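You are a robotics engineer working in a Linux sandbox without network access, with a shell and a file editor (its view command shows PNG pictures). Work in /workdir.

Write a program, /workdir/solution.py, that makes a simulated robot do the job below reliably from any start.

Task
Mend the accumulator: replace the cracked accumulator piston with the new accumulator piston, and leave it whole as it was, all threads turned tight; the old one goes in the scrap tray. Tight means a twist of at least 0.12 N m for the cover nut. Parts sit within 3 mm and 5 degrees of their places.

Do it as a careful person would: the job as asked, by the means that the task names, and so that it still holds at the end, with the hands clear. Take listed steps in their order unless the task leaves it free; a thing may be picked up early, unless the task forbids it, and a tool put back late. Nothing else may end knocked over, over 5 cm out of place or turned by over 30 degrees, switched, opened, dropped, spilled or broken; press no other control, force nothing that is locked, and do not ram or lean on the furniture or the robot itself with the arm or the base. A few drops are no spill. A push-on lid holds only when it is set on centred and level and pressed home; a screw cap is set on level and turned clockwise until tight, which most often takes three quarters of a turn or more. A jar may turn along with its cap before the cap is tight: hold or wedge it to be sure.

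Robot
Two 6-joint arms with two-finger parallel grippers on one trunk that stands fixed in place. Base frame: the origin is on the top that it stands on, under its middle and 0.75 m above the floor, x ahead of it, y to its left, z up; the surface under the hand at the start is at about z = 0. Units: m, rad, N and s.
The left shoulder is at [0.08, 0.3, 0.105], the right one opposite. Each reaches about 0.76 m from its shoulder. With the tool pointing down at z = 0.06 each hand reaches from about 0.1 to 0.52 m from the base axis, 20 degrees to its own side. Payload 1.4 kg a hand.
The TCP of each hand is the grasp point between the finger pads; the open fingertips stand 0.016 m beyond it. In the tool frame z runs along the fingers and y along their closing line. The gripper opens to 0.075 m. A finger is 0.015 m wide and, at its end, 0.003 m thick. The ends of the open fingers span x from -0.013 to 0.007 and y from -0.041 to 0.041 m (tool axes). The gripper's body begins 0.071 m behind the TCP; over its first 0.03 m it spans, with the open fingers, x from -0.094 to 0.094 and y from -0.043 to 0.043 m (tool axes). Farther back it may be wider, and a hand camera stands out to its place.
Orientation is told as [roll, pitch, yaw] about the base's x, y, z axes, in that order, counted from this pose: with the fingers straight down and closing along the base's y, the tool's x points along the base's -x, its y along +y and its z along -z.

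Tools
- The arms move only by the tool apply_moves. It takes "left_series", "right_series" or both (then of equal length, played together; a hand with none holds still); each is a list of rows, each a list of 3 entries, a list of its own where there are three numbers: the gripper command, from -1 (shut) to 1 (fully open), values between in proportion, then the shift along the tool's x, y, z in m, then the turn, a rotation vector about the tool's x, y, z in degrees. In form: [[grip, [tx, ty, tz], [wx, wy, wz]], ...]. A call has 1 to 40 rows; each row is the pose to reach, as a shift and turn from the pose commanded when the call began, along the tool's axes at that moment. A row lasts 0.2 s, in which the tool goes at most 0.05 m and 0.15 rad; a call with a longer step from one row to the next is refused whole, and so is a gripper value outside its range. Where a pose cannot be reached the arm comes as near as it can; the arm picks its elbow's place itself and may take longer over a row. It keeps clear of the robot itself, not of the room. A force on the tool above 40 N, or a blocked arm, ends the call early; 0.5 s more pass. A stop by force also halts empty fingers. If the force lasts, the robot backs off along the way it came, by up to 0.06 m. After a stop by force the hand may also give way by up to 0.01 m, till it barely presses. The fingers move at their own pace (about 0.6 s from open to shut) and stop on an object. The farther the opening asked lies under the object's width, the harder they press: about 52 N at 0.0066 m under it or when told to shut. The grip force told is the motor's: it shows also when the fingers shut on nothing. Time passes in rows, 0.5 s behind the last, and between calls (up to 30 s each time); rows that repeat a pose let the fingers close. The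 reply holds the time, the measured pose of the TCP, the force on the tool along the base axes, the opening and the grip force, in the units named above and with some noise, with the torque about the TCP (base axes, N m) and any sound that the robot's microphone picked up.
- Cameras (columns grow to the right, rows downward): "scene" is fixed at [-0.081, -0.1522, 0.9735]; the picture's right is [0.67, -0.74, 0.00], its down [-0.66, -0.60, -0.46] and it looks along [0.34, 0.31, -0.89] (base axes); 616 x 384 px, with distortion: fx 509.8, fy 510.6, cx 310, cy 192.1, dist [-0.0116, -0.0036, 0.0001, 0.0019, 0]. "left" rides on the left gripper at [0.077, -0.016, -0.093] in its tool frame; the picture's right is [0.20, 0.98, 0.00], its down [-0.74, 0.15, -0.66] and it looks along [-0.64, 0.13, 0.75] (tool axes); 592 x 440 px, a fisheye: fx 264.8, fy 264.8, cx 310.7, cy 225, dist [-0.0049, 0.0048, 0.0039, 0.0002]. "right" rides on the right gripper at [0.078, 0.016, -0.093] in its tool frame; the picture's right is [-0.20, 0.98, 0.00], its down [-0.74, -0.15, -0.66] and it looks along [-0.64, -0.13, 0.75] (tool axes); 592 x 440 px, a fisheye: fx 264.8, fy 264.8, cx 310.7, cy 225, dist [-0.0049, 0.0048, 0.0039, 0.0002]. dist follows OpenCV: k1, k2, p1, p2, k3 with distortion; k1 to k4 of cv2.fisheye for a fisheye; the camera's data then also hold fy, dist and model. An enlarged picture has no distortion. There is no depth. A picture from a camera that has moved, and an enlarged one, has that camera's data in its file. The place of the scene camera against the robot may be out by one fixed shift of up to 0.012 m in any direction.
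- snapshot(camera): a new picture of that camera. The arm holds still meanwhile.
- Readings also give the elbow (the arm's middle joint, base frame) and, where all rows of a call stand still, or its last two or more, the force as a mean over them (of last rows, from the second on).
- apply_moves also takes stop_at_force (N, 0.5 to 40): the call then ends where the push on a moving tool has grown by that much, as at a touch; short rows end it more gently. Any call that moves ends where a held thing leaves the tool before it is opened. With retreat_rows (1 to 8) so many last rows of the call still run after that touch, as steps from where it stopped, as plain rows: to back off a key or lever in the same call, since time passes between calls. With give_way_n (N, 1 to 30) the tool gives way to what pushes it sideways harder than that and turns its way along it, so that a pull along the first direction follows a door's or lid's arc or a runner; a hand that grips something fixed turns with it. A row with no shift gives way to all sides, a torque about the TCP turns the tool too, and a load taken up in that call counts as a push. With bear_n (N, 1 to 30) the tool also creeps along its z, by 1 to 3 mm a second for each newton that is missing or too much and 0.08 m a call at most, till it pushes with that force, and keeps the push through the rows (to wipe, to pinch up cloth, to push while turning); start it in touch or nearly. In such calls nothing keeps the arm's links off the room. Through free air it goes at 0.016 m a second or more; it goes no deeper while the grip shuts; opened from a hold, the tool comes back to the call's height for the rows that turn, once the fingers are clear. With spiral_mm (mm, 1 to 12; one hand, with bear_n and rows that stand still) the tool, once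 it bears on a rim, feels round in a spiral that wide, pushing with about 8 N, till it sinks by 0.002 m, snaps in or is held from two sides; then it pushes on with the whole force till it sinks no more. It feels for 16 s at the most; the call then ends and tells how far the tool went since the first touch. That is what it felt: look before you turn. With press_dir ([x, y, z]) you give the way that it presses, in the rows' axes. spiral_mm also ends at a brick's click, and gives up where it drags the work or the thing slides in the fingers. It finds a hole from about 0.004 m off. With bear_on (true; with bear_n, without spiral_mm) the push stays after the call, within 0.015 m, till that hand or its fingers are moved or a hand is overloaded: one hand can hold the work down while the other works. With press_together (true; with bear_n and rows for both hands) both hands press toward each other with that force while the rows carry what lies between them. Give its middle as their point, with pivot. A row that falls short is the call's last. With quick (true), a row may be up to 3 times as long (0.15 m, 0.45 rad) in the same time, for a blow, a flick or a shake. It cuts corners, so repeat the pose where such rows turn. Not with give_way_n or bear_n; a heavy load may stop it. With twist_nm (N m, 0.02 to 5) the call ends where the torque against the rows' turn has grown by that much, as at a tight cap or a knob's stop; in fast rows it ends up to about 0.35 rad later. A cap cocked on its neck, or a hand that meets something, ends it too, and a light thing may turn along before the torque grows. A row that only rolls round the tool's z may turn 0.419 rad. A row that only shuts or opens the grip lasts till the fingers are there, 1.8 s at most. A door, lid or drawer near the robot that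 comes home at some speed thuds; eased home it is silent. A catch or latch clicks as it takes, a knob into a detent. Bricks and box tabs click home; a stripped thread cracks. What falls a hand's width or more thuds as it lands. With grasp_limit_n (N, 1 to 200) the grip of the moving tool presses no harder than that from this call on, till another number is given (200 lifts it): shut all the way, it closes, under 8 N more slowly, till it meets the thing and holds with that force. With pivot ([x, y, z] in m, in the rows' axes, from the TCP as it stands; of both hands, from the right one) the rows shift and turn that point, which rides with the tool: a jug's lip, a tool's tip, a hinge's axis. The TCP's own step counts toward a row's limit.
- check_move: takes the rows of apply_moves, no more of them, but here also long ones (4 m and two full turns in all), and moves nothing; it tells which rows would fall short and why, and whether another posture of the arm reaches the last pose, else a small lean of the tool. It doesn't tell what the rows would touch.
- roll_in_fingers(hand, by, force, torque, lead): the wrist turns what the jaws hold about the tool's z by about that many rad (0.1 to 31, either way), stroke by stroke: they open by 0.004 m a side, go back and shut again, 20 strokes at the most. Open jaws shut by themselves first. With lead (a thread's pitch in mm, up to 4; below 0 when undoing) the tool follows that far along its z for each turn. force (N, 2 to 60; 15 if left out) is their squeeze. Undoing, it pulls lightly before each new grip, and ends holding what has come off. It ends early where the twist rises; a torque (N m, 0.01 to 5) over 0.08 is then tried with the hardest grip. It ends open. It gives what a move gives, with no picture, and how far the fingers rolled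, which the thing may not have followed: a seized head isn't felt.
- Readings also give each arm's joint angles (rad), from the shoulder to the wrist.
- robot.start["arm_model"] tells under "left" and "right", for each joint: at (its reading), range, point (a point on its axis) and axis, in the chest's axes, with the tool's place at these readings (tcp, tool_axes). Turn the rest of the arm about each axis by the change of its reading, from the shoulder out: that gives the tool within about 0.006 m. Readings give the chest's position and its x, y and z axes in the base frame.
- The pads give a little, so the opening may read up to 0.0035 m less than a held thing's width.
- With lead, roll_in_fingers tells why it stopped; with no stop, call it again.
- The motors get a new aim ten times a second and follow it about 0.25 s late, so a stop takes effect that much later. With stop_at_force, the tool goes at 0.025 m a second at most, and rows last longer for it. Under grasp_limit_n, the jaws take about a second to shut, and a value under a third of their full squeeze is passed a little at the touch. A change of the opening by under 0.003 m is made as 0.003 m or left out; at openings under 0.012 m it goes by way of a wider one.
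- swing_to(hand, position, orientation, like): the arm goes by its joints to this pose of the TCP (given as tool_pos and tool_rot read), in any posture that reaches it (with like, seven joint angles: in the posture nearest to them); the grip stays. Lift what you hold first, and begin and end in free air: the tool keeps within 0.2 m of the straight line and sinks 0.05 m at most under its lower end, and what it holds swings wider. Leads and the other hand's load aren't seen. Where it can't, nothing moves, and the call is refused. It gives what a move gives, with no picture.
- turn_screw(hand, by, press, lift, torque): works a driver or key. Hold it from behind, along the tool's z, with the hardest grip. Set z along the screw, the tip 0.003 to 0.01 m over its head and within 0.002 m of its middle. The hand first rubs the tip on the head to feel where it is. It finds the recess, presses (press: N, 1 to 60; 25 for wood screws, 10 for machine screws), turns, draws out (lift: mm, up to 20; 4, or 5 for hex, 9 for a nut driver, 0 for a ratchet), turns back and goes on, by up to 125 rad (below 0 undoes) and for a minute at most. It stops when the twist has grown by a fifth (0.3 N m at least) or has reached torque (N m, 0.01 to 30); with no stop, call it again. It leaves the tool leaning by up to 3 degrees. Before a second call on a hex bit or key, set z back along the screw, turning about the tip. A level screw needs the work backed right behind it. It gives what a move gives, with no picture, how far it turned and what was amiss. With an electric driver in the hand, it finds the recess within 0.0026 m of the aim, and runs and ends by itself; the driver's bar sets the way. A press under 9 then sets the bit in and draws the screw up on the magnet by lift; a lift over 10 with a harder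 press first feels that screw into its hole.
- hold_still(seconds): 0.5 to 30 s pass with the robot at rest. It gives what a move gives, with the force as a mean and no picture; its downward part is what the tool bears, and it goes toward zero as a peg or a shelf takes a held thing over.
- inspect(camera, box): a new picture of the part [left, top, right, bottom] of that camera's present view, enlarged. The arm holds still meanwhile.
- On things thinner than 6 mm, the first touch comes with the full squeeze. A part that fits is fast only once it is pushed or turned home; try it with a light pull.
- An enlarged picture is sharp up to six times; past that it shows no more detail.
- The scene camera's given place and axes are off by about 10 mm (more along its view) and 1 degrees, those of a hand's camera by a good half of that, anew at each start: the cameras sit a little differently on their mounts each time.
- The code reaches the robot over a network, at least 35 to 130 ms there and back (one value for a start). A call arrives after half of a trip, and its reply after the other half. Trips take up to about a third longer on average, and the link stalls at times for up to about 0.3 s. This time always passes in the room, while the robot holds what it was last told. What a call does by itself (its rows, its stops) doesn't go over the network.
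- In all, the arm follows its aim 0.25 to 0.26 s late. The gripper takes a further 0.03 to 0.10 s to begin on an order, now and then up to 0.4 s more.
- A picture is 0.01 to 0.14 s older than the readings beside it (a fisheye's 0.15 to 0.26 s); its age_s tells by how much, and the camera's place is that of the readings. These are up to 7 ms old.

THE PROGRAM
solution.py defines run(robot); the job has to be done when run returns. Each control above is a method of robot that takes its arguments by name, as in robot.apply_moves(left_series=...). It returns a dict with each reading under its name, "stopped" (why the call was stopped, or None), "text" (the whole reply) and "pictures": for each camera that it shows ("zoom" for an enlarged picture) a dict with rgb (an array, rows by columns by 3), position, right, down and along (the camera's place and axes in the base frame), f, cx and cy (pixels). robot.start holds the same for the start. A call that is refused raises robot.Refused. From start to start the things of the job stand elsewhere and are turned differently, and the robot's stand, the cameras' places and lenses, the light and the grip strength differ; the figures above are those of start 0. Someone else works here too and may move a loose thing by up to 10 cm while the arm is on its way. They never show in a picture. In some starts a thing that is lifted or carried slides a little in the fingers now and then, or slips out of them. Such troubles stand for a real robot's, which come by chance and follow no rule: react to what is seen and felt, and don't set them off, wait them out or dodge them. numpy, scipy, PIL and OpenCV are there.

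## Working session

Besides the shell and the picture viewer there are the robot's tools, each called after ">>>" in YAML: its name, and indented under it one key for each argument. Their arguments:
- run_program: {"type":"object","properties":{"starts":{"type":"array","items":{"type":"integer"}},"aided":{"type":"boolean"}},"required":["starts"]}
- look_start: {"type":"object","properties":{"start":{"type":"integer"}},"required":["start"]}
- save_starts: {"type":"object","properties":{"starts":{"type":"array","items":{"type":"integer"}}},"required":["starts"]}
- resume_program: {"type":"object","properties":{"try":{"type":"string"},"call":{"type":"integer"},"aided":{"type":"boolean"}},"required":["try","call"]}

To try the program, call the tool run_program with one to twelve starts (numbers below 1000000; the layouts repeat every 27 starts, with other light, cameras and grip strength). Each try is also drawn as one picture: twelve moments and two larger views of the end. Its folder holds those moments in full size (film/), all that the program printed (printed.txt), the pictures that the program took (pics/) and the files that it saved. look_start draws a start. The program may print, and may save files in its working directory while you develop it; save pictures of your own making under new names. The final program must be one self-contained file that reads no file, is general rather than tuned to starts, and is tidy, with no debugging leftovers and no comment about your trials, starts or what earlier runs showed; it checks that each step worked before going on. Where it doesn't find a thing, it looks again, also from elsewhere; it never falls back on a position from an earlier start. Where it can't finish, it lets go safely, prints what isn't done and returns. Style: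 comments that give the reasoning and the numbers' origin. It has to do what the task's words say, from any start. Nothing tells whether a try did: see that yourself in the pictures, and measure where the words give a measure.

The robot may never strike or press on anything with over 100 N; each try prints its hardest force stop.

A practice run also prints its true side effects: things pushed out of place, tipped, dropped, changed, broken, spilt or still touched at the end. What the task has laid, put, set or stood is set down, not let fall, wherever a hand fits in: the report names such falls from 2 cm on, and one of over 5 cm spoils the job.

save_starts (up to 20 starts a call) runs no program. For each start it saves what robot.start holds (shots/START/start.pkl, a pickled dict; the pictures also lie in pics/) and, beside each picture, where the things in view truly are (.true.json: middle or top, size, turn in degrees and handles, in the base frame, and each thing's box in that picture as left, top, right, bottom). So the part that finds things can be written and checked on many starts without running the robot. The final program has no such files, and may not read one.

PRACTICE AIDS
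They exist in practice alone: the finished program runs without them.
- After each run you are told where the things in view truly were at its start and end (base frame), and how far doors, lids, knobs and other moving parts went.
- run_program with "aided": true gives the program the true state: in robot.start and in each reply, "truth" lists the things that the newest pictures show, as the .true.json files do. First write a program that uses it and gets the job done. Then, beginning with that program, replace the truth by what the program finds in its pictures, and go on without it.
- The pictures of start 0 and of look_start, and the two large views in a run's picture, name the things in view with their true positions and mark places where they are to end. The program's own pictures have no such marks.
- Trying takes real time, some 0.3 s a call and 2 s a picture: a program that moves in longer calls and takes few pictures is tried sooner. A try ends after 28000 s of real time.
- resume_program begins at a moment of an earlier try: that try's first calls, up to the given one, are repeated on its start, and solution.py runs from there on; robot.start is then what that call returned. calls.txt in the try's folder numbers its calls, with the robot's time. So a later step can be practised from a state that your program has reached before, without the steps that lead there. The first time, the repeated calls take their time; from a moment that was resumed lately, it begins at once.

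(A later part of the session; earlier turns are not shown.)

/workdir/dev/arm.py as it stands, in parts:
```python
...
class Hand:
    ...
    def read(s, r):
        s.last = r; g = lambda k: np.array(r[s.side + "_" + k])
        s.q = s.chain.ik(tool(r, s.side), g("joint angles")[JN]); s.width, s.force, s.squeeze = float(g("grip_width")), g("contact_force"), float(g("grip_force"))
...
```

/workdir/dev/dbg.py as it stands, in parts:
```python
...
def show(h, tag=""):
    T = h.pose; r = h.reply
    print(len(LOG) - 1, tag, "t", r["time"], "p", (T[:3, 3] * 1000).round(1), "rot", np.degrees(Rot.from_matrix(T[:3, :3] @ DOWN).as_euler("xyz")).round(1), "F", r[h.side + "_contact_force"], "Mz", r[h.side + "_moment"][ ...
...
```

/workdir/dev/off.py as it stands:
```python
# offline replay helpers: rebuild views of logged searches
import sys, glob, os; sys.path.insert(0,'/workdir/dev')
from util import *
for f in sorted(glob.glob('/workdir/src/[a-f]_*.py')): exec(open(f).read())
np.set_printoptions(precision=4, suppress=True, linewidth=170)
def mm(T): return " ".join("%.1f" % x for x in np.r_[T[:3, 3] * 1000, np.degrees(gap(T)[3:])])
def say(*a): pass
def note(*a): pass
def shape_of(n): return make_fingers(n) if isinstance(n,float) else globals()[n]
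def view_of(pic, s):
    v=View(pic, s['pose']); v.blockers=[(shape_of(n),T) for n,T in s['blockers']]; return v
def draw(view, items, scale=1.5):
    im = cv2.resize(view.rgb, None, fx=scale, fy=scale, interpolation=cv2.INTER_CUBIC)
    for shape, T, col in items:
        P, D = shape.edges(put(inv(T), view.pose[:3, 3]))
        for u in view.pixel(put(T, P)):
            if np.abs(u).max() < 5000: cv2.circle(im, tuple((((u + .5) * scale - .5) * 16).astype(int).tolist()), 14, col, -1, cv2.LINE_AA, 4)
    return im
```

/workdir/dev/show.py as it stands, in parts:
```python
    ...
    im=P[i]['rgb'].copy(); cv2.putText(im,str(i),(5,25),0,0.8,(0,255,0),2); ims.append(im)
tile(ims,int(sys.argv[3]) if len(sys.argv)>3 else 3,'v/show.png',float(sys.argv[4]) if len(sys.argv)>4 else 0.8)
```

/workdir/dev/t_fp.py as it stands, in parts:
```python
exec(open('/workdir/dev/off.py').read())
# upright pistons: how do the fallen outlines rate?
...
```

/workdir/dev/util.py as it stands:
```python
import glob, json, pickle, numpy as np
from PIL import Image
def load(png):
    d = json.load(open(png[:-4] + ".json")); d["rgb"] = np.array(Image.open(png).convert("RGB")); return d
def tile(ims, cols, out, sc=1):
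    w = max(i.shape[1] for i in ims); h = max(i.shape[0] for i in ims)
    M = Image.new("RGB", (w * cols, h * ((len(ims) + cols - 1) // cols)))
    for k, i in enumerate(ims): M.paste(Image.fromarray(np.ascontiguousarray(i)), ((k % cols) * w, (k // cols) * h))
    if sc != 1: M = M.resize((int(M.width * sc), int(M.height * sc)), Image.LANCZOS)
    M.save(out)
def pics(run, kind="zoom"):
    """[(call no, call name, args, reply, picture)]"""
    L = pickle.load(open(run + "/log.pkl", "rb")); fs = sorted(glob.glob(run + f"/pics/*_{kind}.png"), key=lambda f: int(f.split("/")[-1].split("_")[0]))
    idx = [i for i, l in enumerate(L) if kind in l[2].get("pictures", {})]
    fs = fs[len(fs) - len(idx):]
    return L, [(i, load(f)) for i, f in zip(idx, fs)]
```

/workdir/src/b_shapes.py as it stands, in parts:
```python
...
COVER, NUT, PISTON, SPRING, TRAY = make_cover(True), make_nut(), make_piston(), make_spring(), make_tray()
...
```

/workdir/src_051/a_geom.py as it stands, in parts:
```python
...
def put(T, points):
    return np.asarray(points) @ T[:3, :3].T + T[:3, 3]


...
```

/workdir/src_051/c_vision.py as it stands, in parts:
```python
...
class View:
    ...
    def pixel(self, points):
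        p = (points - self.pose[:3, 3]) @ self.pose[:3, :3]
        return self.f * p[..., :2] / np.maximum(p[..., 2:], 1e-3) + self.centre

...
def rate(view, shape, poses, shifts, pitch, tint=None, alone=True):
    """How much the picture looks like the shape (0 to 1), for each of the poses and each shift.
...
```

>>> run_program:
  starts: [130,131,132,133,134,135,136,137,138,139,140,141]
  aided: true

```text
start 130: the program ran to its end; ended at 1546 s after 937 calls; force stops 0; side effects: none; picture: runs/055_start130/film.png
truly, at the start (base frame, m): new accumulator piston middle [0.225, 0.185, 0.022], turned 110.0 degrees; accumulator cover middle [0.298, 0.08, 0.067], turned -90.0 degrees; cover nut middle [0.338, 0.08, 0.065], turned -90.0 degrees; cover nut middle [0.258, 0.126, 0.065], turned -90.0 degrees; cover nut middle [0.259, 0.034, 0.065], turned -90.0 degrees; scrap tray top [0.392, 0.0, 0.004], turned 96.0 degrees; pump cover middle [0.36, -0.35, 0.012], turned -90.0 degrees; outer rotor middle [0.25, -0.375, 0.006], turned -90.0 degrees; pump body middle [0.285, -0.52, 0.018], turned -90.0 degrees; pump dowel middle [0.405, -0.555, 0.017], turned -90.0 degrees; leaflet middle [0.614, -0.52, 0.133], turned -90.0 degrees; scrap tray middle [0.392, 0.0, 0.014], turned 96.0 degrees; pump dowel middle [0.405, -0.595, 0.017], turned -90.0 degrees; inner rotor middle [0.415, 0.6, 0.028], turned -92.0 degrees; leaflet middle [0.578, 0.019, 0.133], turned -94.0 degrees; pump screw middle [0.405, -0.635, 0.014], turned -90.0 degrees
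truly, at the end (base frame, m): new accumulator piston middle [0.285, 0.08, 0.05], turned 100.0 degrees; accumulator cover middle [0.298, 0.08, 0.067], turned -90.0 degrees; cover nut middle [0.338, 0.08, 0.064], turned 61.0 degrees; cover nut middle [0.259, 0.126, 0.064], turned 60.0 degrees; cover nut middle [0.259, 0.034, 0.064], turned 49.0 degrees; cracked accumulator piston middle [0.394, -0.003, 0.026], turned -88.0 degrees; scrap tray top [0.392, 0.0, 0.004], turned 96.0 degrees; outer rotor middle [0.25, -0.375, 0.006], turned -90.0 degrees; pump body middle [0.285, -0.52, 0.018], turned -90.0 degrees; pump cover middle [0.36, -0.35, 0.012], turned -90.0 degrees; pump dowel middle [0.405, -0.555, 0.017], turned -90.0 degrees; pump dowel middle [0.405, -0.595, 0.017], turned -90.0 degrees; inner rotor middle [0.415, 0.6, 0.028], turned -92.0 degrees; cross screwdriver middle [0.29, -0.745, 0.015], turned -110.0 degrees; leaflet middle [0.614, -0.52, 0.133], turned -90.0 degrees
Beginning anew with the cover: it slipped from the fingers.
The accumulator is mended and the cracked piston is in the scrap tray.

start 131: the program ran to its end; ended at 1696 s after 1049 calls; force stops 0; side effects: none; picture: runs/055_start131/film.png
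truly, at the start (base frame, m): new accumulator piston middle [0.242, 0.173, 0.022], turned -153.0 degrees; accumulator cover middle [0.298, 0.08, 0.067], turned -90.0 degrees; cover nut middle [0.338, 0.08, 0.065], turned -90.0 degrees; cover nut middle [0.258, 0.126, 0.065], turned -90.0 degrees; cover nut middle [0.259, 0.034, 0.065], turned -90.0 degrees; scrap tray top [0.219, -0.146, 0.004], turned 20.0 degrees; pump cover middle [0.36, -0.35, 0.012], turned -90.0 degrees; outer rotor middle [0.25, -0.375, 0.006], turned -90.0 degrees; leaflet middle [0.53, 0.08, 0.133], turned -82.0 degrees; scrap tray middle [0.219, -0.146, 0.014], turned 20.0 degrees; pump body middle [0.285, -0.52, 0.018], turned -90.0 degrees; pump dowel middle [0.405, -0.555, 0.017], turned -90.0 degrees; leaflet middle [0.614, -0.52, 0.133], turned -90.0 degrees; pump dowel middle [0.405, -0.595, 0.017], turned -90.0 degrees; inner rotor middle [0.415, 0.6, 0.028], turned -92.0 degrees; pump screw middle [0.405, -0.635, 0.014], turned -90.0 degrees
truly, at the end (base frame, m): new accumulator piston middle [0.285, 0.08, 0.05], turned -132.0 degrees; accumulator cover middle [0.298, 0.08, 0.067], turned -90.0 degrees; cover nut middle [0.338, 0.08, 0.064], turned 62.0 degrees; cover nut middle [0.258, 0.126, 0.064], turned 59.0 degrees; cover nut middle [0.259, 0.034, 0.064], turned 48.0 degrees; cracked accumulator piston middle [0.221, -0.149, 0.026], turned -116.0 degrees; scrap tray top [0.219, -0.146, 0.004], turned 20.0 degrees; outer rotor middle [0.25, -0.375, 0.006], turned -90.0 degrees; pump body middle [0.285, -0.52, 0.018], turned -90.0 degrees; pump cover middle [0.36, -0.35, 0.012], turned -90.0 degrees; pump dowel middle [0.405, -0.555, 0.017], turned -90.0 degrees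; scrap tray middle [0.219, -0.146, 0.014], turned 20.0 degrees; pump dowel middle [0.405, -0.595, 0.017], turned -90.0 degrees; inner rotor middle [0.415, 0.6, 0.028], turned -92.0 degrees; cross screwdriver middle [0.29, -0.745, 0.015], turned -110.0 degrees; leaflet middle [0.614, -0.52, 0.133], turned -90.0 degrees
Beginning anew with the cover: it slipped from the fingers.
The accumulator is mended and the cracked piston is in the scrap tray.

start 132: the program ran to its end; ended at 1652 s after 969 calls; force stops 0; side effects: none; picture: runs/055_start132/film.png
truly, at the start (base frame, m): new accumulator piston middle [0.126, -0.091, 0.022], turned -142.0 degrees; accumulator cover middle [0.298, 0.03, 0.067], turned -90.0 degrees; cover nut middle [0.338, 0.03, 0.065], turned -90.0 degrees; cover nut middle [0.258, 0.076, 0.065], turned -90.0 degrees; cover nut middle [0.259, -0.016, 0.065], turned -90.0 degrees; scrap tray top [0.415, 0.035, 0.004], turned 7.0 degrees; pump cover middle [0.36, -0.4, 0.012], turned -90.0 degrees; outer rotor middle [0.25, -0.425, 0.006], turned -90.0 degrees; inner rotor middle [0.415, 0.55, 0.028], turned -92.0 degrees; scrap tray middle [0.415, 0.035, 0.014], turned 7.0 degrees; leaflet middle [0.609, 0.058, 0.133], turned -93.0 degrees; pump body middle [0.285, -0.57, 0.018], turned -90.0 degrees; pump dowel middle [0.405, -0.605, 0.017], turned -90.0 degrees; leaflet middle [0.614, -0.57, 0.133], turned -90.0 degrees; pump dowel middle [0.405, -0.645, 0.017], turned -90.0 degrees; pump screw middle [0.405, -0.685, 0.014], turned -90.0 degrees
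truly, at the end (base frame, m): accumulator cover middle [0.298, 0.03, 0.067], turned -90.0 degrees; cover nut middle [0.338, 0.03, 0.064], turned 51.0 degrees; cover nut middle [0.259, 0.076, 0.064], turned 52.0 degrees; cover nut middle [0.259, -0.016, 0.064], turned 44.0 degrees; cracked accumulator piston middle [0.415, 0.036, 0.026], turned -76.0 degrees; scrap tray top [0.415, 0.035, 0.004], turned 7.0 degrees; outer rotor middle [0.25, -0.425, 0.006], turned -90.0 degrees; pump cover middle [0.36, -0.4, 0.012], turned -90.0 degrees; pump body middle [0.285, -0.57, 0.018], turned -90.0 degrees; inner rotor middle [0.415, 0.55, 0.028], turned -92.0 degrees; pump dowel middle [0.405, -0.605, 0.017], turned -90.0 degrees; pump dowel middle [0.405, -0.645, 0.017], turned -90.0 degrees; leaflet middle [0.614, -0.57, 0.133], turned -90.0 degrees; cross screwdriver middle [0.29, -0.795, 0.015], turned -110.0 degrees; scrap tray middle [0.415, 0.035, 0.014], turned 7.0 degrees
The accumulator is mended and the cracked piston is in the scrap tray.

start 133: the simulator could not run this start; take another

start 134: the program ran to its end; ended at 1588 s after 959 calls; force stops 0; side effects: none; picture: runs/055_start134/film.png
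truly, at the start (base frame, m): new accumulator piston middle [0.367, 0.151, 0.022], turned 77.0 degrees; accumulator cover middle [0.248, 0.08, 0.067], turned -90.0 degrees; cover nut middle [0.288, 0.08, 0.065], turned -90.0 degrees; cover nut middle [0.208, 0.126, 0.065], turned -90.0 degrees; cover nut middle [0.209, 0.034, 0.065], turned -90.0 degrees; scrap tray top [0.32, -0.1, 0.004], turned -90.0 degrees; pump cover middle [0.31, -0.35, 0.012], turned -90.0 degrees; leaflet middle [0.555, 0.137, 0.133], turned -92.0 degrees; scrap tray middle [0.32, -0.1, 0.014], turned -90.0 degrees; outer rotor middle [0.2, -0.375, 0.006], turned -90.0 degrees; leaflet middle [0.564, -0.52, 0.133], turned -90.0 degrees; pump dowel middle [0.355, -0.555, 0.017], turned -90.0 degrees; pump body middle [0.235, -0.52, 0.018], turned -90.0 degrees; pump dowel middle [0.355, -0.595, 0.017], turned -90.0 degrees; inner rotor middle [0.365, 0.6, 0.028], turned -92.0 degrees; pump screw middle [0.355, -0.635, 0.014], turned -90.0 degrees
truly, at the end (base frame, m): new accumulator piston middle [0.235, 0.08, 0.05], turned 51.0 degrees; accumulator cover middle [0.248, 0.08, 0.067], turned -90.0 degrees; cover nut middle [0.288, 0.08, 0.064], turned 57.0 degrees; cover nut middle [0.209, 0.126, 0.064], turned 52.0 degrees; cover nut middle [0.209, 0.034, 0.064], turned -80.0 degrees; cracked accumulator piston middle [0.321, -0.101, 0.026], turned -96.0 degrees; scrap tray top [0.32, -0.1, 0.004], turned -90.0 degrees; outer rotor middle [0.2, -0.375, 0.006], turned -90.0 degrees; pump cover middle [0.31, -0.35, 0.012], turned -90.0 degrees; pump body middle [0.235, -0.52, 0.018], turned -90.0 degrees; pump dowel middle [0.355, -0.555, 0.017], turned -90.0 degrees; pump dowel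 middle [0.355, -0.595, 0.017], turned -90.0 degrees; inner rotor middle [0.365, 0.6, 0.028], turned -92.0 degrees; scrap tray middle [0.32, -0.1, 0.014], turned -90.0 degrees; leaflet middle [0.564, -0.52, 0.133], turned -90.0 degrees; cross screwdriver middle [0.24, -0.745, 0.015], turned -110.0 degrees
The accumulator is mended and the cracked piston is in the scrap tray.

start 135: the program ran to its end; ended at 1567 s after 954 calls; force stops 0; side effects: none; picture: runs/055_start135/film.png
truly, at the start (base frame, m): new accumulator piston middle [0.131, 0.0, 0.022], turned -3.0 degrees; accumulator cover middle [0.248, 0.13, 0.067], turned -90.0 degrees; cover nut middle [0.288, 0.13, 0.065], turned -90.0 degrees; cover nut middle [0.208, 0.176, 0.065], turned -90.0 degrees; cover nut middle [0.209, 0.084, 0.065], turned -90.0 degrees; scrap tray top [0.258, -0.073, 0.004], turned -5.0 degrees; pump cover middle [0.31, -0.3, 0.012], turned -90.0 degrees; leaflet middle [0.526, 0.196, 0.133], turned -92.0 degrees; outer rotor middle [0.2, -0.325, 0.006], turned -90.0 degrees; pump dowel middle [0.355, -0.505, 0.017], turned -90.0 degrees; leaflet middle [0.564, -0.47, 0.133], turned -90.0 degrees; pump body middle [0.235, -0.47, 0.018], turned -90.0 degrees; pump dowel middle [0.355, -0.545, 0.017], turned -90.0 degrees; scrap tray middle [0.258, -0.073, 0.014], turned -5.0 degrees; pump screw middle [0.355, -0.585, 0.014], turned -90.0 degrees; pump screw middle [0.355, -0.625, 0.014], turned -90.0 degrees
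truly, at the end (base frame, m): accumulator cover middle [0.248, 0.13, 0.067], turned -90.0 degrees; cover nut middle [0.288, 0.13, 0.064], turned 61.0 degrees; cover nut middle [0.208, 0.176, 0.064], turned 58.0 degrees; cover nut middle [0.209, 0.084, 0.064], turned 44.0 degrees; cracked accumulator piston middle [0.26, -0.075, 0.026], turned -108.0 degrees; scrap tray top [0.258, -0.073, 0.004], turned -5.0 degrees; pump body middle [0.235, -0.47, 0.018], turned -90.0 degrees; outer rotor middle [0.2, -0.325, 0.006], turned -90.0 degrees; pump cover middle [0.31, -0.3, 0.012], turned -90.0 degrees; pump dowel middle [0.355, -0.505, 0.017], turned -90.0 degrees; pump dowel middle [0.355, -0.545, 0.017], turned -90.0 degrees; inner rotor middle [0.365, 0.65, 0.028], turned -92.0 degrees; cross screwdriver middle [0.24, -0.695, 0.015], turned -110.0 degrees; leaflet middle [0.564, -0.47, 0.133], turned -90.0 degrees; leaflet middle [0.526, 0.196, 0.133], turned -92.0 degrees; scrap tray middle [0.258, -0.073, 0.014], turned -5.0 degrees
The accumulator is mended and the cracked piston is in the scrap tray.

start 136: the program ran to its end; ended at 1555 s after 941 calls; force stops 0; side effects: none; picture: runs/055_start136/film.png
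truly, at the start (base frame, m): new accumulator piston middle [0.106, 0.099, 0.022], turned 72.0 degrees; accumulator cover middle [0.248, 0.13, 0.067], turned -90.0 degrees; cover nut middle [0.288, 0.13, 0.065], turned -90.0 degrees; cover nut middle [0.208, 0.176, 0.065], turned -90.0 degrees; cover nut middle [0.209, 0.084, 0.065], turned -90.0 degrees; scrap tray top [0.266, -0.053, 0.004], turned 41.0 degrees; pump cover middle [0.31, -0.3, 0.012], turned -90.0 degrees; outer rotor middle [0.2, -0.325, 0.006], turned -90.0 degrees; leaflet middle [0.564, -0.47, 0.133], turned -90.0 degrees; pump dowel middle [0.355, -0.505, 0.017], turned -90.0 degrees; pump body middle [0.235, -0.47, 0.018], turned -90.0 degrees; leaflet middle [0.552, 0.072, 0.133], turned -93.0 degrees; pump dowel middle [0.355, -0.545, 0.017], turned -90.0 degrees; scrap tray middle [0.266, -0.053, 0.014], turned 41.0 degrees; pump screw middle [0.355, -0.585, 0.014], turned -90.0 degrees; pump screw middle [0.355, -0.625, 0.014], turned -90.0 degrees
truly, at the end (base frame, m): accumulator cover middle [0.247, 0.13, 0.067], turned -90.0 degrees; cover nut middle [0.288, 0.13, 0.064], turned 65.0 degrees; cover nut middle [0.209, 0.176, 0.064], turned 62.0 degrees; cover nut middle [0.209, 0.084, 0.064], turned 49.0 degrees; cracked accumulator piston middle [0.266, -0.053, 0.026], turned -107.0 degrees; scrap tray top [0.266, -0.053, 0.004], turned 41.0 degrees; pump body middle [0.235, -0.47, 0.018], turned -90.0 degrees; outer rotor middle [0.2, -0.325, 0.006], turned -90.0 degrees; pump cover middle [0.31, -0.3, 0.012], turned -90.0 degrees; pump dowel middle [0.355, -0.505, 0.017], turned -90.0 degrees; pump dowel middle [0.355, -0.545, 0.017], turned -90.0 degrees; cross screwdriver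 middle [0.24, -0.695, 0.015], turned -110.0 degrees; inner rotor middle [0.365, 0.65, 0.028], turned -92.0 degrees; leaflet middle [0.564, -0.47, 0.133], turned -90.0 degrees; scrap tray middle [0.266, -0.053, 0.014], turned 41.0 degrees
The accumulator is mended and the cracked piston is in the scrap tray.

start 137: the program ran to its end; ended at 1629 s after 1011 calls; force stops 0; side effects: none; picture: runs/055_start137/film.png
truly, at the start (base frame, m): new accumulator piston middle [0.09, -0.07, 0.022], turned -17.0 degrees; accumulator cover middle [0.298, 0.03, 0.067], turned -90.0 degrees; cover nut middle [0.338, 0.03, 0.065], turned -90.0 degrees; cover nut middle [0.258, 0.076, 0.065], turned -90.0 degrees; cover nut middle [0.259, -0.016, 0.065], turned -90.0 degrees; scrap tray top [0.42, 0.066, 0.004], turned -36.0 degrees; pump cover middle [0.36, -0.4, 0.012], turned -90.0 degrees; outer rotor middle [0.25, -0.425, 0.006], turned -90.0 degrees; scrap tray middle [0.42, 0.066, 0.014], turned -36.0 degrees; inner rotor middle [0.415, 0.55, 0.028], turned -92.0 degrees; pump body middle [0.285, -0.57, 0.018], turned -90.0 degrees; pump dowel middle [0.405, -0.605, 0.017], turned -90.0 degrees; leaflet middle [0.614, 0.03, 0.133], turned -90.0 degrees; leaflet middle [0.614, -0.57, 0.133], turned -90.0 degrees; pump dowel middle [0.405, -0.645, 0.017], turned -90.0 degrees; pump screw middle [0.405, -0.685, 0.014], turned -90.0 degrees
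truly, at the end (base frame, m): accumulator cover middle [0.298, 0.03, 0.067], turned -90.0 degrees; cover nut middle [0.338, 0.03, 0.064], turned 54.0 degrees; cover nut middle [0.258, 0.076, 0.064], turned 50.0 degrees; cover nut middle [0.259, -0.016, 0.064], turned 45.0 degrees; cracked accumulator piston middle [0.42, 0.067, 0.026], turned -74.0 degrees; scrap tray top [0.42, 0.066, 0.004], turned -36.0 degrees; outer rotor middle [0.25, -0.425, 0.006], turned -90.0 degrees; pump cover middle [0.36, -0.4, 0.012], turned -90.0 degrees; pump body middle [0.285, -0.57, 0.018], turned -90.0 degrees; inner rotor middle [0.415, 0.55, 0.028], turned -92.0 degrees; pump dowel middle [0.405, -0.605, 0.017], turned -90.0 degrees; pump dowel middle [0.405, -0.645, 0.017], turned -90.0 degrees; leaflet middle [0.614, -0.57, 0.133], turned -90.0 degrees; cross screwdriver middle [0.29, -0.795, 0.015], turned -110.0 degrees; scrap tray middle [0.42, 0.066, 0.014], turned -36.0 degrees
The accumulator is mended and the cracked piston is in the scrap tray.

start 138: the program ran to its end; ended at 1604 s after 961 calls; force stops 0; side effects: none; picture: runs/055_start138/film.png
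truly, at the start (base frame, m): new accumulator piston middle [0.411, 0.205, 0.022], turned 92.0 degrees; accumulator cover middle [0.298, 0.08, 0.067], turned -90.0 degrees; cover nut middle [0.338, 0.08, 0.065], turned -90.0 degrees; cover nut middle [0.258, 0.126, 0.065], turned -90.0 degrees; cover nut middle [0.259, 0.034, 0.065], turned -90.0 degrees; scrap tray top [0.328, -0.021, 0.004], turned 8.0 degrees; pump cover middle [0.36, -0.35, 0.012], turned -90.0 degrees; outer rotor middle [0.25, -0.375, 0.006], turned -90.0 degrees; leaflet middle [0.59, 0.121, 0.133], turned -87.0 degrees; pump body middle [0.285, -0.52, 0.018], turned -90.0 degrees; pump dowel middle [0.405, -0.555, 0.017], turned -90.0 degrees; scrap tray middle [0.328, -0.021, 0.014], turned 8.0 degrees; leaflet middle [0.614, -0.52, 0.133], turned -90.0 degrees; pump dowel middle [0.405, -0.595, 0.017], turned -90.0 degrees; inner rotor middle [0.415, 0.6, 0.028], turned -92.0 degrees; pump screw middle [0.405, -0.635, 0.014], turned -90.0 degrees
truly, at the end (base frame, m): new accumulator piston middle [0.285, 0.08, 0.05], turned 62.0 degrees; accumulator cover middle [0.299, 0.08, 0.067], turned -90.0 degrees; cover nut middle [0.338, 0.08, 0.064], turned 63.0 degrees; cover nut middle [0.259, 0.126, 0.064], turned 59.0 degrees; cover nut middle [0.259, 0.034, 0.064], turned 46.0 degrees; cracked accumulator piston middle [0.332, -0.023, 0.026], turned -95.0 degrees; scrap tray top [0.328, -0.021, 0.004], turned 8.0 degrees; outer rotor middle [0.25, -0.375, 0.006], turned -90.0 degrees; pump body middle [0.285, -0.52, 0.018], turned -90.0 degrees; pump cover middle [0.36, -0.35, 0.012], turned -90.0 degrees; pump dowel middle [0.405, -0.555, 0.017], turned -90.0 degrees; pump dowel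 middle [0.405, -0.595, 0.017], turned -90.0 degrees; inner rotor middle [0.415, 0.6, 0.028], turned -92.0 degrees; cross screwdriver middle [0.29, -0.745, 0.015], turned -110.0 degrees; leaflet middle [0.614, -0.52, 0.133], turned -90.0 degrees; scrap tray middle [0.328, -0.021, 0.014], turned 8.0 degrees
The accumulator is mended and the cracked piston is in the scrap tray.

start 139: the program ran to its end; ended at 1646 s after 980 calls; force stops 0; side effects: none; picture: runs/055_start139/film.png
truly, at the start (base frame, m): new accumulator piston middle [0.304, -0.057, 0.022], turned 126.0 degrees; accumulator cover middle [0.298, 0.08, 0.067], turned -90.0 degrees; cover nut middle [0.338, 0.08, 0.065], turned -90.0 degrees; cover nut middle [0.258, 0.126, 0.065], turned -90.0 degrees; cover nut middle [0.259, 0.034, 0.065], turned -90.0 degrees; scrap tray top [0.401, 0.101, 0.004], turned 84.0 degrees; pump cover middle [0.36, -0.35, 0.012], turned -90.0 degrees; outer rotor middle [0.25, -0.375, 0.006], turned -90.0 degrees; scrap tray middle [0.401, 0.101, 0.014], turned 84.0 degrees; pump body middle [0.285, -0.52, 0.018], turned -90.0 degrees; pump dowel middle [0.405, -0.555, 0.017], turned -90.0 degrees; leaflet middle [0.594, 0.052, 0.133], turned -91.0 degrees; leaflet middle [0.614, -0.52, 0.133], turned -90.0 degrees; pump dowel middle [0.405, -0.595, 0.017], turned -90.0 degrees; inner rotor middle [0.415, 0.6, 0.028], turned -92.0 degrees; pump screw middle [0.405, -0.635, 0.014], turned -90.0 degrees
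truly, at the end (base frame, m): accumulator cover middle [0.298, 0.08, 0.067], turned -90.0 degrees; cover nut middle [0.338, 0.08, 0.064], turned 62.0 degrees; cover nut middle [0.258, 0.126, 0.064], turned 59.0 degrees; cover nut middle [0.259, 0.034, 0.064], turned 42.0 degrees; cracked accumulator piston middle [0.401, 0.103, 0.026], turned -76.0 degrees; scrap tray top [0.401, 0.101, 0.004], turned 84.0 degrees; outer rotor middle [0.25, -0.375, 0.006], turned -90.0 degrees; pump body middle [0.285, -0.52, 0.018], turned -90.0 degrees; pump cover middle [0.36, -0.35, 0.012], turned -90.0 degrees; pump dowel middle [0.405, -0.555, 0.017], turned -90.0 degrees; pump dowel middle [0.405, -0.595, 0.017], turned -90.0 degrees; inner rotor middle [0.415, 0.6, 0.028], turned -92.0 degrees; cross screwdriver middle [0.29, -0.745, 0.015], turned -110.0 degrees; scrap tray middle [0.401, 0.101, 0.014], turned 84.0 degrees; leaflet middle [0.614, -0.52, 0.133], turned -90.0 degrees
The accumulator is mended and the cracked piston is in the scrap tray.

start 140: the program ran to its end; ended at 2032 s after 1338 calls; force stops 0; side effects: none; picture: runs/055_start140/film.png
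truly, at the start (base frame, m): new accumulator piston middle [0.213, 0.318, 0.022], turned 35.0 degrees; accumulator cover middle [0.198, 0.18, 0.067], turned -90.0 degrees; cover nut middle [0.238, 0.18, 0.065], turned -90.0 degrees; cover nut middle [0.158, 0.226, 0.065], turned -90.0 degrees; cover nut middle [0.159, 0.134, 0.065], turned -90.0 degrees; scrap tray top [0.27, 0.0, 0.004], turned -90.0 degrees; leaflet middle [0.514, -0.42, 0.133], turned -90.0 degrees; pump cover middle [0.26, -0.25, 0.012], turned -90.0 degrees; leaflet middle [0.456, 0.179, 0.133], turned -90.0 degrees; pump dowel middle [0.305, -0.455, 0.017], turned -90.0 degrees; pump dowel middle [0.305, -0.495, 0.017], turned -90.0 degrees; pump body middle [0.185, -0.42, 0.018], turned -90.0 degrees; outer rotor middle [0.15, -0.275, 0.006], turned -90.0 degrees; pump screw middle [0.305, -0.535, 0.014], turned -90.0 degrees; pump screw middle [0.305, -0.575, 0.014], turned -90.0 degrees; scrap tray middle [0.27, 0.0, 0.014], turned -90.0 degrees
truly, at the end (base frame, m): new accumulator piston middle [0.185, 0.18, 0.05], turned -48.0 degrees; accumulator cover middle [0.198, 0.181, 0.067], turned -90.0 degrees; cover nut middle [0.238, 0.18, 0.064], turned 66.0 degrees; cover nut middle [0.158, 0.226, 0.064], turned -62.0 degrees; cover nut middle [0.158, 0.134, 0.064], turned -87.0 degrees; cracked accumulator piston middle [0.269, 0.002, 0.026], turned -102.0 degrees; scrap tray top [0.27, 0.0, 0.004], turned -90.0 degrees; pump body middle [0.185, -0.42, 0.018], turned -90.0 degrees; pump dowel middle [0.305, -0.455, 0.017], turned -90.0 degrees; pump dowel middle [0.305, -0.495, 0.017], turned -90.0 degrees; pump screw middle [0.305, -0.535, 0.014], turned -90.0 degrees; outer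 rotor middle [0.15, -0.275, 0.006], turned -90.0 degrees; pump cover middle [0.26, -0.25, 0.012], turned -90.0 degrees; pump screw middle [0.305, -0.575, 0.014], turned -90.0 degrees; leaflet middle [0.514, -0.42, 0.133], turned -90.0 degrees; cross screwdriver middle [0.19, -0.645, 0.015], turned -110.0 degrees
The accumulator is mended and the cracked piston is in the scrap tray.

start 141: the program ran to its end; ended at 1568 s after 968 calls; force stops 0; side effects: none; picture: runs/055_start141/film.png
truly, at the start (base frame, m): new accumulator piston middle [0.348, -0.027, 0.022], turned -148.0 degrees; accumulator cover middle [0.248, 0.08, 0.067], turned -90.0 degrees; cover nut middle [0.288, 0.08, 0.065], turned -90.0 degrees; cover nut middle [0.208, 0.126, 0.065], turned -90.0 degrees; cover nut middle [0.209, 0.034, 0.065], turned -90.0 degrees; scrap tray top [0.217, -0.083, 0.004], turned -157.0 degrees; pump cover middle [0.31, -0.35, 0.012], turned -90.0 degrees; leaflet middle [0.542, 0.11, 0.133], turned -95.0 degrees; outer rotor middle [0.2, -0.375, 0.006], turned -90.0 degrees; leaflet middle [0.564, -0.52, 0.133], turned -90.0 degrees; pump dowel middle [0.355, -0.555, 0.017], turned -90.0 degrees; pump body middle [0.235, -0.52, 0.018], turned -90.0 degrees; scrap tray middle [0.217, -0.083, 0.014], turned -157.0 degrees; pump dowel middle [0.355, -0.595, 0.017], turned -90.0 degrees; inner rotor middle [0.365, 0.6, 0.028], turned -92.0 degrees; pump screw middle [0.355, -0.635, 0.014], turned -90.0 degrees
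truly, at the end (base frame, m): accumulator cover middle [0.248, 0.081, 0.067], turned -90.0 degrees; cover nut middle [0.288, 0.08, 0.064], turned 58.0 degrees; cover nut middle [0.208, 0.126, 0.064], turned 51.0 degrees; cover nut middle [0.209, 0.034, 0.064], turned -82.0 degrees; cracked accumulator piston middle [0.218, -0.082, 0.026], turned -107.0 degrees; scrap tray top [0.217, -0.083, 0.004], turned -157.0 degrees; outer rotor middle [0.2, -0.375, 0.006], turned -90.0 degrees; pump body middle [0.235, -0.52, 0.018], turned -90.0 degrees; pump cover middle [0.31, -0.35, 0.012], turned -90.0 degrees; pump dowel middle [0.355, -0.555, 0.017], turned -90.0 degrees; pump dowel middle [0.355, -0.595, 0.017], turned -90.0 degrees; inner rotor middle [0.365, 0.6, 0.028], turned -92.0 degrees; leaflet middle [0.564, -0.52, 0.133], turned -90.0 degrees; scrap tray middle [0.217, -0.083, 0.014], turned -157.0 degrees; cross screwdriver middle [0.24, -0.745, 0.015], turned -110.0 degrees; leaflet middle [0.542, 0.11, 0.133], turned -95.0 degrees
The accumulator is mended and the cracked piston is in the scrap tray.
```

```bash
cd /workdir; python3 dev/audit.py runs/055_start13[0-24-9] runs/055_start14* | cut -c1-260; for r in 130 131; do grep -n -B14 -A22 "== lost" runs/055_start$r/trace.txt | grep -v leeway | cut -c1-120; echo ======; done
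```

```text
055_start130 sight min 0.62 n<.55 0 seat [(0.62, 'covernut'), (0.63, 'covernut')] spot [(0.76, 'cover5', '550'), (0.8, 'scraptra', '475')] wide 0
    entered [5.4, 4.2, 6.4, 5.1, 1.5, 5.6, 0.9, 0.6, 4.7] above -1.5..0.9 leeway 1000 margin 35 twist ['0.36', '0.35', '0.34'] pull no<=0.7 yes>=6.2 F 14@372 ['406 !! stopped in row 6 (left'] ['lost cover']
055_start131 sight min 0.59 n<.55 0 seat [(0.57, 'covernut'), (0.61, 'covernut')] spot [(0.76, 'cover5', '588'), (0.78, 'cover15', '429')] wide 0
    entered [4.6, 4.3, 3.2, 0.3, 5.7, 1.3, 1.2, 6.3, 4.4] above -2.7..0.7 leeway 34 margin 34 twist ['0.37', '0.39', '0.36'] pull no<=0.7 yes>=5.8 F 15@148 ['576 !! stopped in row 4 (left'] ['lost cover']
055_start132 sight min 0.61 n<.55 0 seat [(0.59, 'covernut'), (0.64, 'covernut')] spot [(0.61, 'newpis', '518'), (0.75, 'cover5', '581')] wide 1
    entered [4.2, 5.8, 5.2, 6.2, 5.4, 5.2] above -1.7..1.7 leeway 76 margin 34 twist ['0.42', '0.42', '0.34'] pull no<=0.6 yes>=7.5 F 13@151 [] []
055_start134 sight min 0.59 n<.55 0 seat [(0.53, 'covernut'), (0.54, 'covernut')] spot [(0.73, 'cover5', '536'), (0.77, 'cover15', '416')] wide 0
    entered [2.7, 5.1, 5.1, 5.1, 0.6, 1.0, 5.0, 5.1] above -2.6..1.9 leeway 52 margin 35 twist ['0.34', '0.36', '0.35'] pull no<=0.5 yes>=9.7 F 16@258 [] []
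055_start135 sight min 0.64 n<.55 0 seat [(0.59, 'covernut'), (0.61, 'covernut')] spot [(0.0, 'covernut', '686'), (0.79, 'cover5', '541')] wide 1
    entered [5.0, 5.2, 5.1, 5.3, 5.3, 1.2, 2.4, 5.5] above -1.4..0.5 leeway 38 margin 27 twist ['0.37', '0.35', '0.34'] pull no<=0.7 yes>=8.0 F 16@250 [] []
055_start136 sight min 0.64 n<.55 0 seat [(0.62, 'covernut'), (0.63, 'covernut')] spot [(0.79, 'cover5', '563'), (0.83, 'cover15', '430')] wide 0
    entered [4.5, 5.3, 5.2, 5.6, 5.2, 4.4] above -3.1..-0.2 leeway 55 margin 32 twist ['0.39', '0.36', '0.36'] pull no<=0.5 yes>=8.4 F 14@147 [] []
055_start137 sight min 0.62 n<.55 0 seat [(0.48, 'covernut'), (0.51, 'covernut')] spot [(0.0, 'covernut', '867'), (0.78, 'cover5', '565')] wide 1
    entered [5.7, 6.0, 7.1, 6.6, 5.2, 1.4, 0.9, 7.0] above -2.6..0.3 leeway 76 margin 32 twist ['0.33', '0.39', '0.35'] pull no<=0.5 yes>=7.6 F 14@267 [] []
055_start138 sight min 0.63 n<.55 0 seat [(0.6, 'covernut'), (0.62, 'covernut')] spot [(0.0, 'covernut', '591'), (0.76, 'cover5', '568')] wide 1
    entered [4.0, 4.0, 6.1, 5.4, 4.7, 4.8, 4.9] above -3.0..4.1 leeway 45 margin 33 twist ['0.35', '0.39', '0.34'] pull no<=0.5 yes>=5.7 F 14@144 [] []
055_start139 sight min 0.60 n<.55 0 seat [(0.62, 'covernut'), (0.63, 'covernut')] spot [(0.75, 'cover5', '568'), (0.8, 'cover15', '434')] wide 0
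    entered [4.5, 3.7, 4.9, 5.3, 5.8, 1.7, 6.4] above -2.3..0.1 leeway 67 margin 35 twist ['0.43', '0.38', '0.43'] pull no<=0.7 yes>=8.2 F 13@252 [] []
055_start140 sight min 0.61 n<.55 0 seat [(0.56, 'covernut'), (0.61, 'covernut')] spot [(0.79, 'cover15', '622'), (0.79, 'cover5', '740')] wide 0
    entered [4.6, 4.6, 5.0, 5.3, 2.5, 5.0] above -2.1..-0.0 leeway 28 margin 12 twist ['0.34', '0.36', '0.46'] pull no<=0.7 yes>=6.1 F 15@566 [] []
055_start141 sight min 0.61 n<.55 0 seat [(0.57, 'covernut'), (0.58, 'covernut')] spot [(0.74, 'cover5', '560'), (0.77, 'cover15', '431')] wide 0
    entered [5.1, 4.6, 5.5, 6.0, 5.2, 4.3] above -3.3..2.4 leeway 52 margin 35 twist ['0.38', '0.33', '0.4'] pull no<=0.8 yes>=7.9 F 15@151 [] []
282-388          true cover nut [286, 417, 37] 55.0 1
283-388       held cover nut 0.58/0.58 0.6 0.0 20.3 -0.2 0.4 -118.7
284-390    set down -0.001 short 0.1 [-0.5, 0.8, 2.5]
285-391    set down 0.004 short 3.3 [0.7, -0.4, 6.1]
286-395          true cover nut [286, 416, 6] 54.0 0
287-395       spot cover nut 15 0.93/1.00 294.1 414.2 -0.7 0.1 -0.5 143.7
288-395 == take cover t 697.7
290-399       sight 0.74/0.94 0.3 0.7 -0.1 0.1 -0.2 0.1
291-399       seat cover 0.75/1.00 0.0 -0.1 -0.0 -0.1 0.1 -0.0
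292-402       sight 0.73/0.89 -0.1 -0.3 -0.0 0.1 -0.0 -0.1
293-405    shut cover 0.0372 56.4
294-406    !! stopped in row 6 (left hand): the held thing left the tool; the commanded pose is now the measured one
295:406 == lost cover t 715.8
297-411       sight 0.52/0.46 0.1 0.5 -0.4 -0.1 0.0 0.3
298-411       seat cover 0.78/1.00 -0.0 -0.3 0.2 -0.1 0.1 -0.0
299-411 == take cover t 721.4
301-414       sight 0.75/0.96 -0.4 -0.2 0.2 0.3 0.1 -0.1
302-414       seat cover 0.75/1.00 0.1 -0.2 -0.3 -0.1 0.1 -0.0
303-416       sight 0.78/0.89 0.4 -0.3 0.1 -0.1 -0.0 0.0
304-419    shut cover 0.0372 56.6
305-420 == put cover t 733.4
307-423          true accumulator cover [370, 237, 122] -60.0 1
308-423          true cracked accumulator piston [285, 80, 50] -90.0 0
309-423    place margin 0.036
311-426          true accumulator cover [367, 236, 46] -60.0 0
312-426       held cover 0.70/0.80 0.8 -0.1 26.6 0.1 0.1 -43.7
313-428    set down -0.001 short -0.8 [-0.9, 1.3, 1.7]
314-429    set down 0.004 short 3.2 [2.9, -2.1, 6.1]
315-433          true accumulator cover [369, 236, 15] -60.0 0
316-433       spot cover 15 0.81/0.94 364.8 225.0 -0.3 0.2 0.3 29.8
317-433 == take spring t 749.2
======
413-559          true narrow spring [285, 81, 61] -90.0 0
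414-559       sight 0.79/0.88 -0.8 2.6 1.5 0.3 0.3 0.1
415-559       seat spring 0.78/0.80 0.0 0.4 0.3 -0.2 -0.1 0.0
416-559 == take cover t 918.6
418-562       spot cover 20 0.92/1.00 296.6 366.5 -3.4 0.2 -0.4 60.9
419-564    approach 0 lean 0.00
421-566       spot cover 15 0.84/0.99 296.3 365.3 -2.6 0.3 -0.3 60.8
422-569       spot cover 5 0.80/0.91 296.3 364.9 -2.4 0.4 -0.3 61.0
423-573    shut cover 0.0372 56.2
424-574 == put cover t 940.8
426-576    !! stopped in row 4 (left hand): the held thing left the tool; the commanded pose is now the measured one
427:576 == lost cover t 942.3
428-577 == take cover t 943.5
430-582          true accumulator cover [309, 379, 15] -27.0 0
431-582       spot cover 20 0.93/1.00 300.5 365.1 -3.0 0.2 -0.4 62.3
432-584    approach -0 lean 0.00
434-586       spot cover 15 0.85/0.98 299.7 363.7 -3.2 0.3 -0.3 62.4
435-588       spot cover 5 0.76/0.87 299.1 364.0 -2.7 0.5 -0.2 62.4
436-592    shut cover 0.0369 56.4
437-593 == put cover t 962.8
439-596          true accumulator cover [298, 81, 114] -90.0 0
440-596       sight 0.55/0.48 1.3 -1.5 -1.8 -0.1 -0.3 -0.1
441-596       held cover 0.75/0.78 1.6 0.1 25.7 -0.2 0.1 -47.2
442-598          true accumulator cover [298, 80, 91] -90.0 0
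443-598       sight 0.55/0.45 0.6 -0.9 0.1 -0.1 -0.1 0.0
444-598       held cover 0.78/0.78 1.5 0.1 25.8 -0.2 0.1 -47.2
445-598    off [-0.3  0.7  0. ]
446-602          true accumulator cover [300, 79, 91] -90.0 0
447-602       sight 0.55/0.47 -0.5 -0.1 -0.8 0.1 0.1 0.1
448-602       held cover 0.77/0.78 1.5 0.1 25.8 -0.1 0.1 -47.2
449-602    off [1.7 0.1 0.7]
======
```

```bash
cd /workdir; python3 - <<'E'
import glob,numpy as np
allr=[]
for f in sorted(glob.glob('runs/04[45]_*/trace.txt')+glob.glob('runs/05[125]_*/trace.txt')):
    L=[l.split() for l in open(f)]
    r=[(float(l[4].split('/')[0]),l[4],l[0],l[7]) for l in L if len(l)>7 and l[1]=='seat' and l[3]=='nut']
    if r:
        allr+=[x[0] for x in r]
        if min(r)[0]<0.55: print(f[5:17],[x[1:] for x in sorted(r)[:6]])
print(np.percentile(allr,[0,0.1,1,5,25,50,95]),len(allr))
E
grep " seat cover nut" runs/055_start137/trace.txt | awk '{printf "%s:%s ", $1, $5}'
```

```text
044_start48/ [('0.51/0.77', '314', '1.2'), ('0.52/0.54', '300', '-0.5'), ('0.55/0.55', '292', '-0.4'), ('0.55/0.55', '716', '-0.3'), ('0.56/1.00', '321', '2.4'), ('0.57/1.00', '628', '5.5')]
044_start73/ [('0.54/0.78', '359', '1.3'), ('0.64/1.00', '380', '2.5'), ('0.65/0.77', '366', '1.0'), ('0.66/0.57', '883', '-0.6'), ('0.66/0.77', '113', '0.6'), ('0.68/1.00', '387', '3.1')]
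045_start41/ [('0.41/0.77', '752', '0.6'), ('0.52/0.76', '321', '1.3'), ('0.55/0.77', '754', '0.4'), ('0.55/1.00', '738', '1.8'), ('0.56/0.77', '745', '1.3'), ('0.61/0.76', '313', '0.7')]
045_start42/ [('0.54/0.81', '812', '1.5'), ('0.58/0.76', '303', '1.1'), ('0.63/0.60', '696', '-0.2'), ('0.64/0.82', '682', '1.0'), ('0.65/0.76', '296', '0.9'), ('0.66/0.78', '952', '0.1')]
045_start59/ [('0.51/0.81', '940', '-0.2'), ('0.53/0.78', '929', '-0.2'), ('0.55/0.83', '915', '1.3'), ('0.56/0.78', '1261', '0.3'), ('0.57/0.80', '922', '0.5'), ('0.57/0.81', '951', '-0.1')]
051_start109 [('0.49/0.83', '664', '0.3'), ('0.55/0.59', '671', '-0.8'), ('0.58/0.80', '788', '-0.1'), ('0.59/0.83', '657', '0.9'), ('0.60/0.54', '298', '0.2'), ('0.60/0.60', '682', '-0.8')]
051_start113 [('0.46/0.77', '897', '-0.1'), ('0.52/1.00', '1061', '4.3'), ('0.53/0.56', '890', '-0.5'), ('0.54/0.77', '1246', '-0.1'), ('0.55/0.77', '879', '-0.0'), ('0.55/0.79', '1228', '0.2')]
052_start126 [('0.46/0.77', '1249', '0.2'), ('0.50/0.80', '1242', '0.4'), ('0.59/0.78', '1227', '1.1'), ('0.60/0.77', '1263', '-0.4'), ('0.60/0.82', '914', '0.3'), ('0.61/0.77', '1217', '0.9')]
055_start134 [('0.53/0.83', '660', '1.2'), ('0.54/0.76', '301', '0.4'), ('0.54/0.82', '669', '0.8'), ('0.55/0.84', '653', '1.6'), ('0.56/1.00', '632', '3.0'), ('0.58/1.00', '322', '3.0')]
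055_start137 [('0.48/0.77', '707', '0.5'), ('0.51/0.77', '700', '1.3'), ('0.64/1.00', '809', '2.9'), ('0.65/0.77', '693', '1.5'), ('0.65/1.00', '827', '2.0'), ('0.66/0.77', '859', '-0.0')]
[0.41    0.49772 0.57    0.62    0.69    0.74    0.84   ] 4773
60:0.78/0.77 68:0.74/0.77 75:0.70/1.00 82:0.75/1.00 89:0.79/1.00 96:0.75/1.00 103:0.78/1.00 110:0.76/1.00 117:0.83/1.00 120:0.82/1.00 128:0.81/1.00 137:0.84/1.00 146:0.84/1.00 155:0.83/1.00 178:0.76/0.53 186:0.73/0.77 193:0.75/0.77 200:0.74/1.00 207:0.76/1.00 214:0.79/1.00 221:0.77/1.00 228:0.81/1.00 235:0.83/1.00 244:0.82/1.00 253:0.84/1.00 262:0.82/1.00 271:0.92/1.00 294:0.70/0.53 302:0.75/0.77 309:0.73/0.77 320:0.71/0.77 331:0.74/1.00 338:0.71/1.00 345:0.75/1.00 352:0.77/1.00 359:0.79/1.00 366:0.78/1.00 373:0.81/1.00 382:0.79/1.00 391:0.77/1.00 629:0.72/1.00 636:0.67/1.00 643:0.69/1.00 651:0.70/1.00 658:0.71/1.00 665:0.68/1.00 672:0.67/1.00 679:0.67/1.00 686:0.69/1.00 693:0.65/0.77 700:0.51/0.77 707:0.48/0.77 718:0.67/0.76 754:0.72/1.00 766:0.74/1.00 773:0.72/1.00 780:0.74/1.00 787:0.78/1.00 798:0.75/1.00 809:0.64/1.00 816:0.76/1.00 827:0.65/1.00 834:0.70/1.00 841:0.69/0.78 848:0.68/0.83 859:0.66/0.77 908:0.80/1.00 915:0.80/1.00 926:0.81/1.00 934:0.78/1.00 941:0.79/1.00 948:0.77/1.00 955:0.75/1.00 962:0.77/1.00 973:0.73/1.00 981:0.73/0.85 988:0.71/0.84 999:0.68/0.73 1010:0.72/0.61 
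```

```bash
cd /workdir; cat dev/show.py; cat > dev/t_low.py <<'E'
exec(open('/workdir/dev/off.py').read())
ims=[]
for run,i in (('045_start41',752),('051_start113',897),('052_start126',1249),('055_start137',707),('051_start109',664),('045_start59',940)):
    L,P=pics('runs/'+run); P=dict(P); s=[s for s in L[i][2]['searches'] if s['shape']=='NUT'][0]
    v=view_of(P[i],s); v.cast=L[i][2]['cast']; T=s['T']
    z=np.zeros((1,3))
    print(run,i,'%.2f'%s['rating'],'edges only %.2f'%rate(v,NUT,[T],z,0.001)[0,0],'tint %.2f'%rate(v,NUT,[T],z,0.001,brass,False)[0,0], mm(T))
    c=v.pixel(put(T,NUT.middle)); im=draw(v,[(NUT,T,(0,255,0))],2); x,y=(c*2).astype(int); 
    raw=cv2.resize(v.rgb,None,fx=2,fy=2,interpolation=cv2.INTER_CUBIC)
    ims+=[raw[max(0,y-130):y+130,max(0,x-130):x+130],im[max(0,y-130):y+130,max(0,x-130):x+130]]
tile(ims,4,'v/show.png',1)
E
python3 dev/t_low.py
```

```text
exec(open('/workdir/dev/lib.py').read())
run='runs/'+sys.argv[1]; want=[int(x) for x in sys.argv[2].split(',')]
L,P=pics(run); P=dict(P)
ims=[]
for i in want:
    im=P[i]['rgb'].copy(); cv2.putText(im,str(i),(5,25),0,0.8,(0,255,0),2); ims.append(im)
tile(ims,int(sys.argv[3]) if len(sys.argv)>3 else 3,'v/show.png',float(sys.argv[4]) if len(sys.argv)>4 else 0.8)
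045_start41 752 0.41 edges only 0.54 tint 0.41 326.7 35.5 59.6 0.0 0.0 -17.9
051_start113 897 0.46 edges only 0.46 tint 0.46 234.0 185.8 58.9 0.0 0.0 -5.1
052_start126 1249 0.46 edges only 0.58 tint 0.46 177.9 223.0 59.2 -0.0 0.0 -3.3
055_start137 707 0.48 edges only 0.57 tint 0.48 356.7 33.4 59.5 0.1 0.0 -14.2
051_start109 664 0.49 edges only 0.54 tint 0.49 307.1 132.9 59.3 0.1 0.1 -3.4
045_start59 940 0.51 edges only 0.51 tint 0.51 234.3 185.8 58.8 0.1 0.1 -2.4
```

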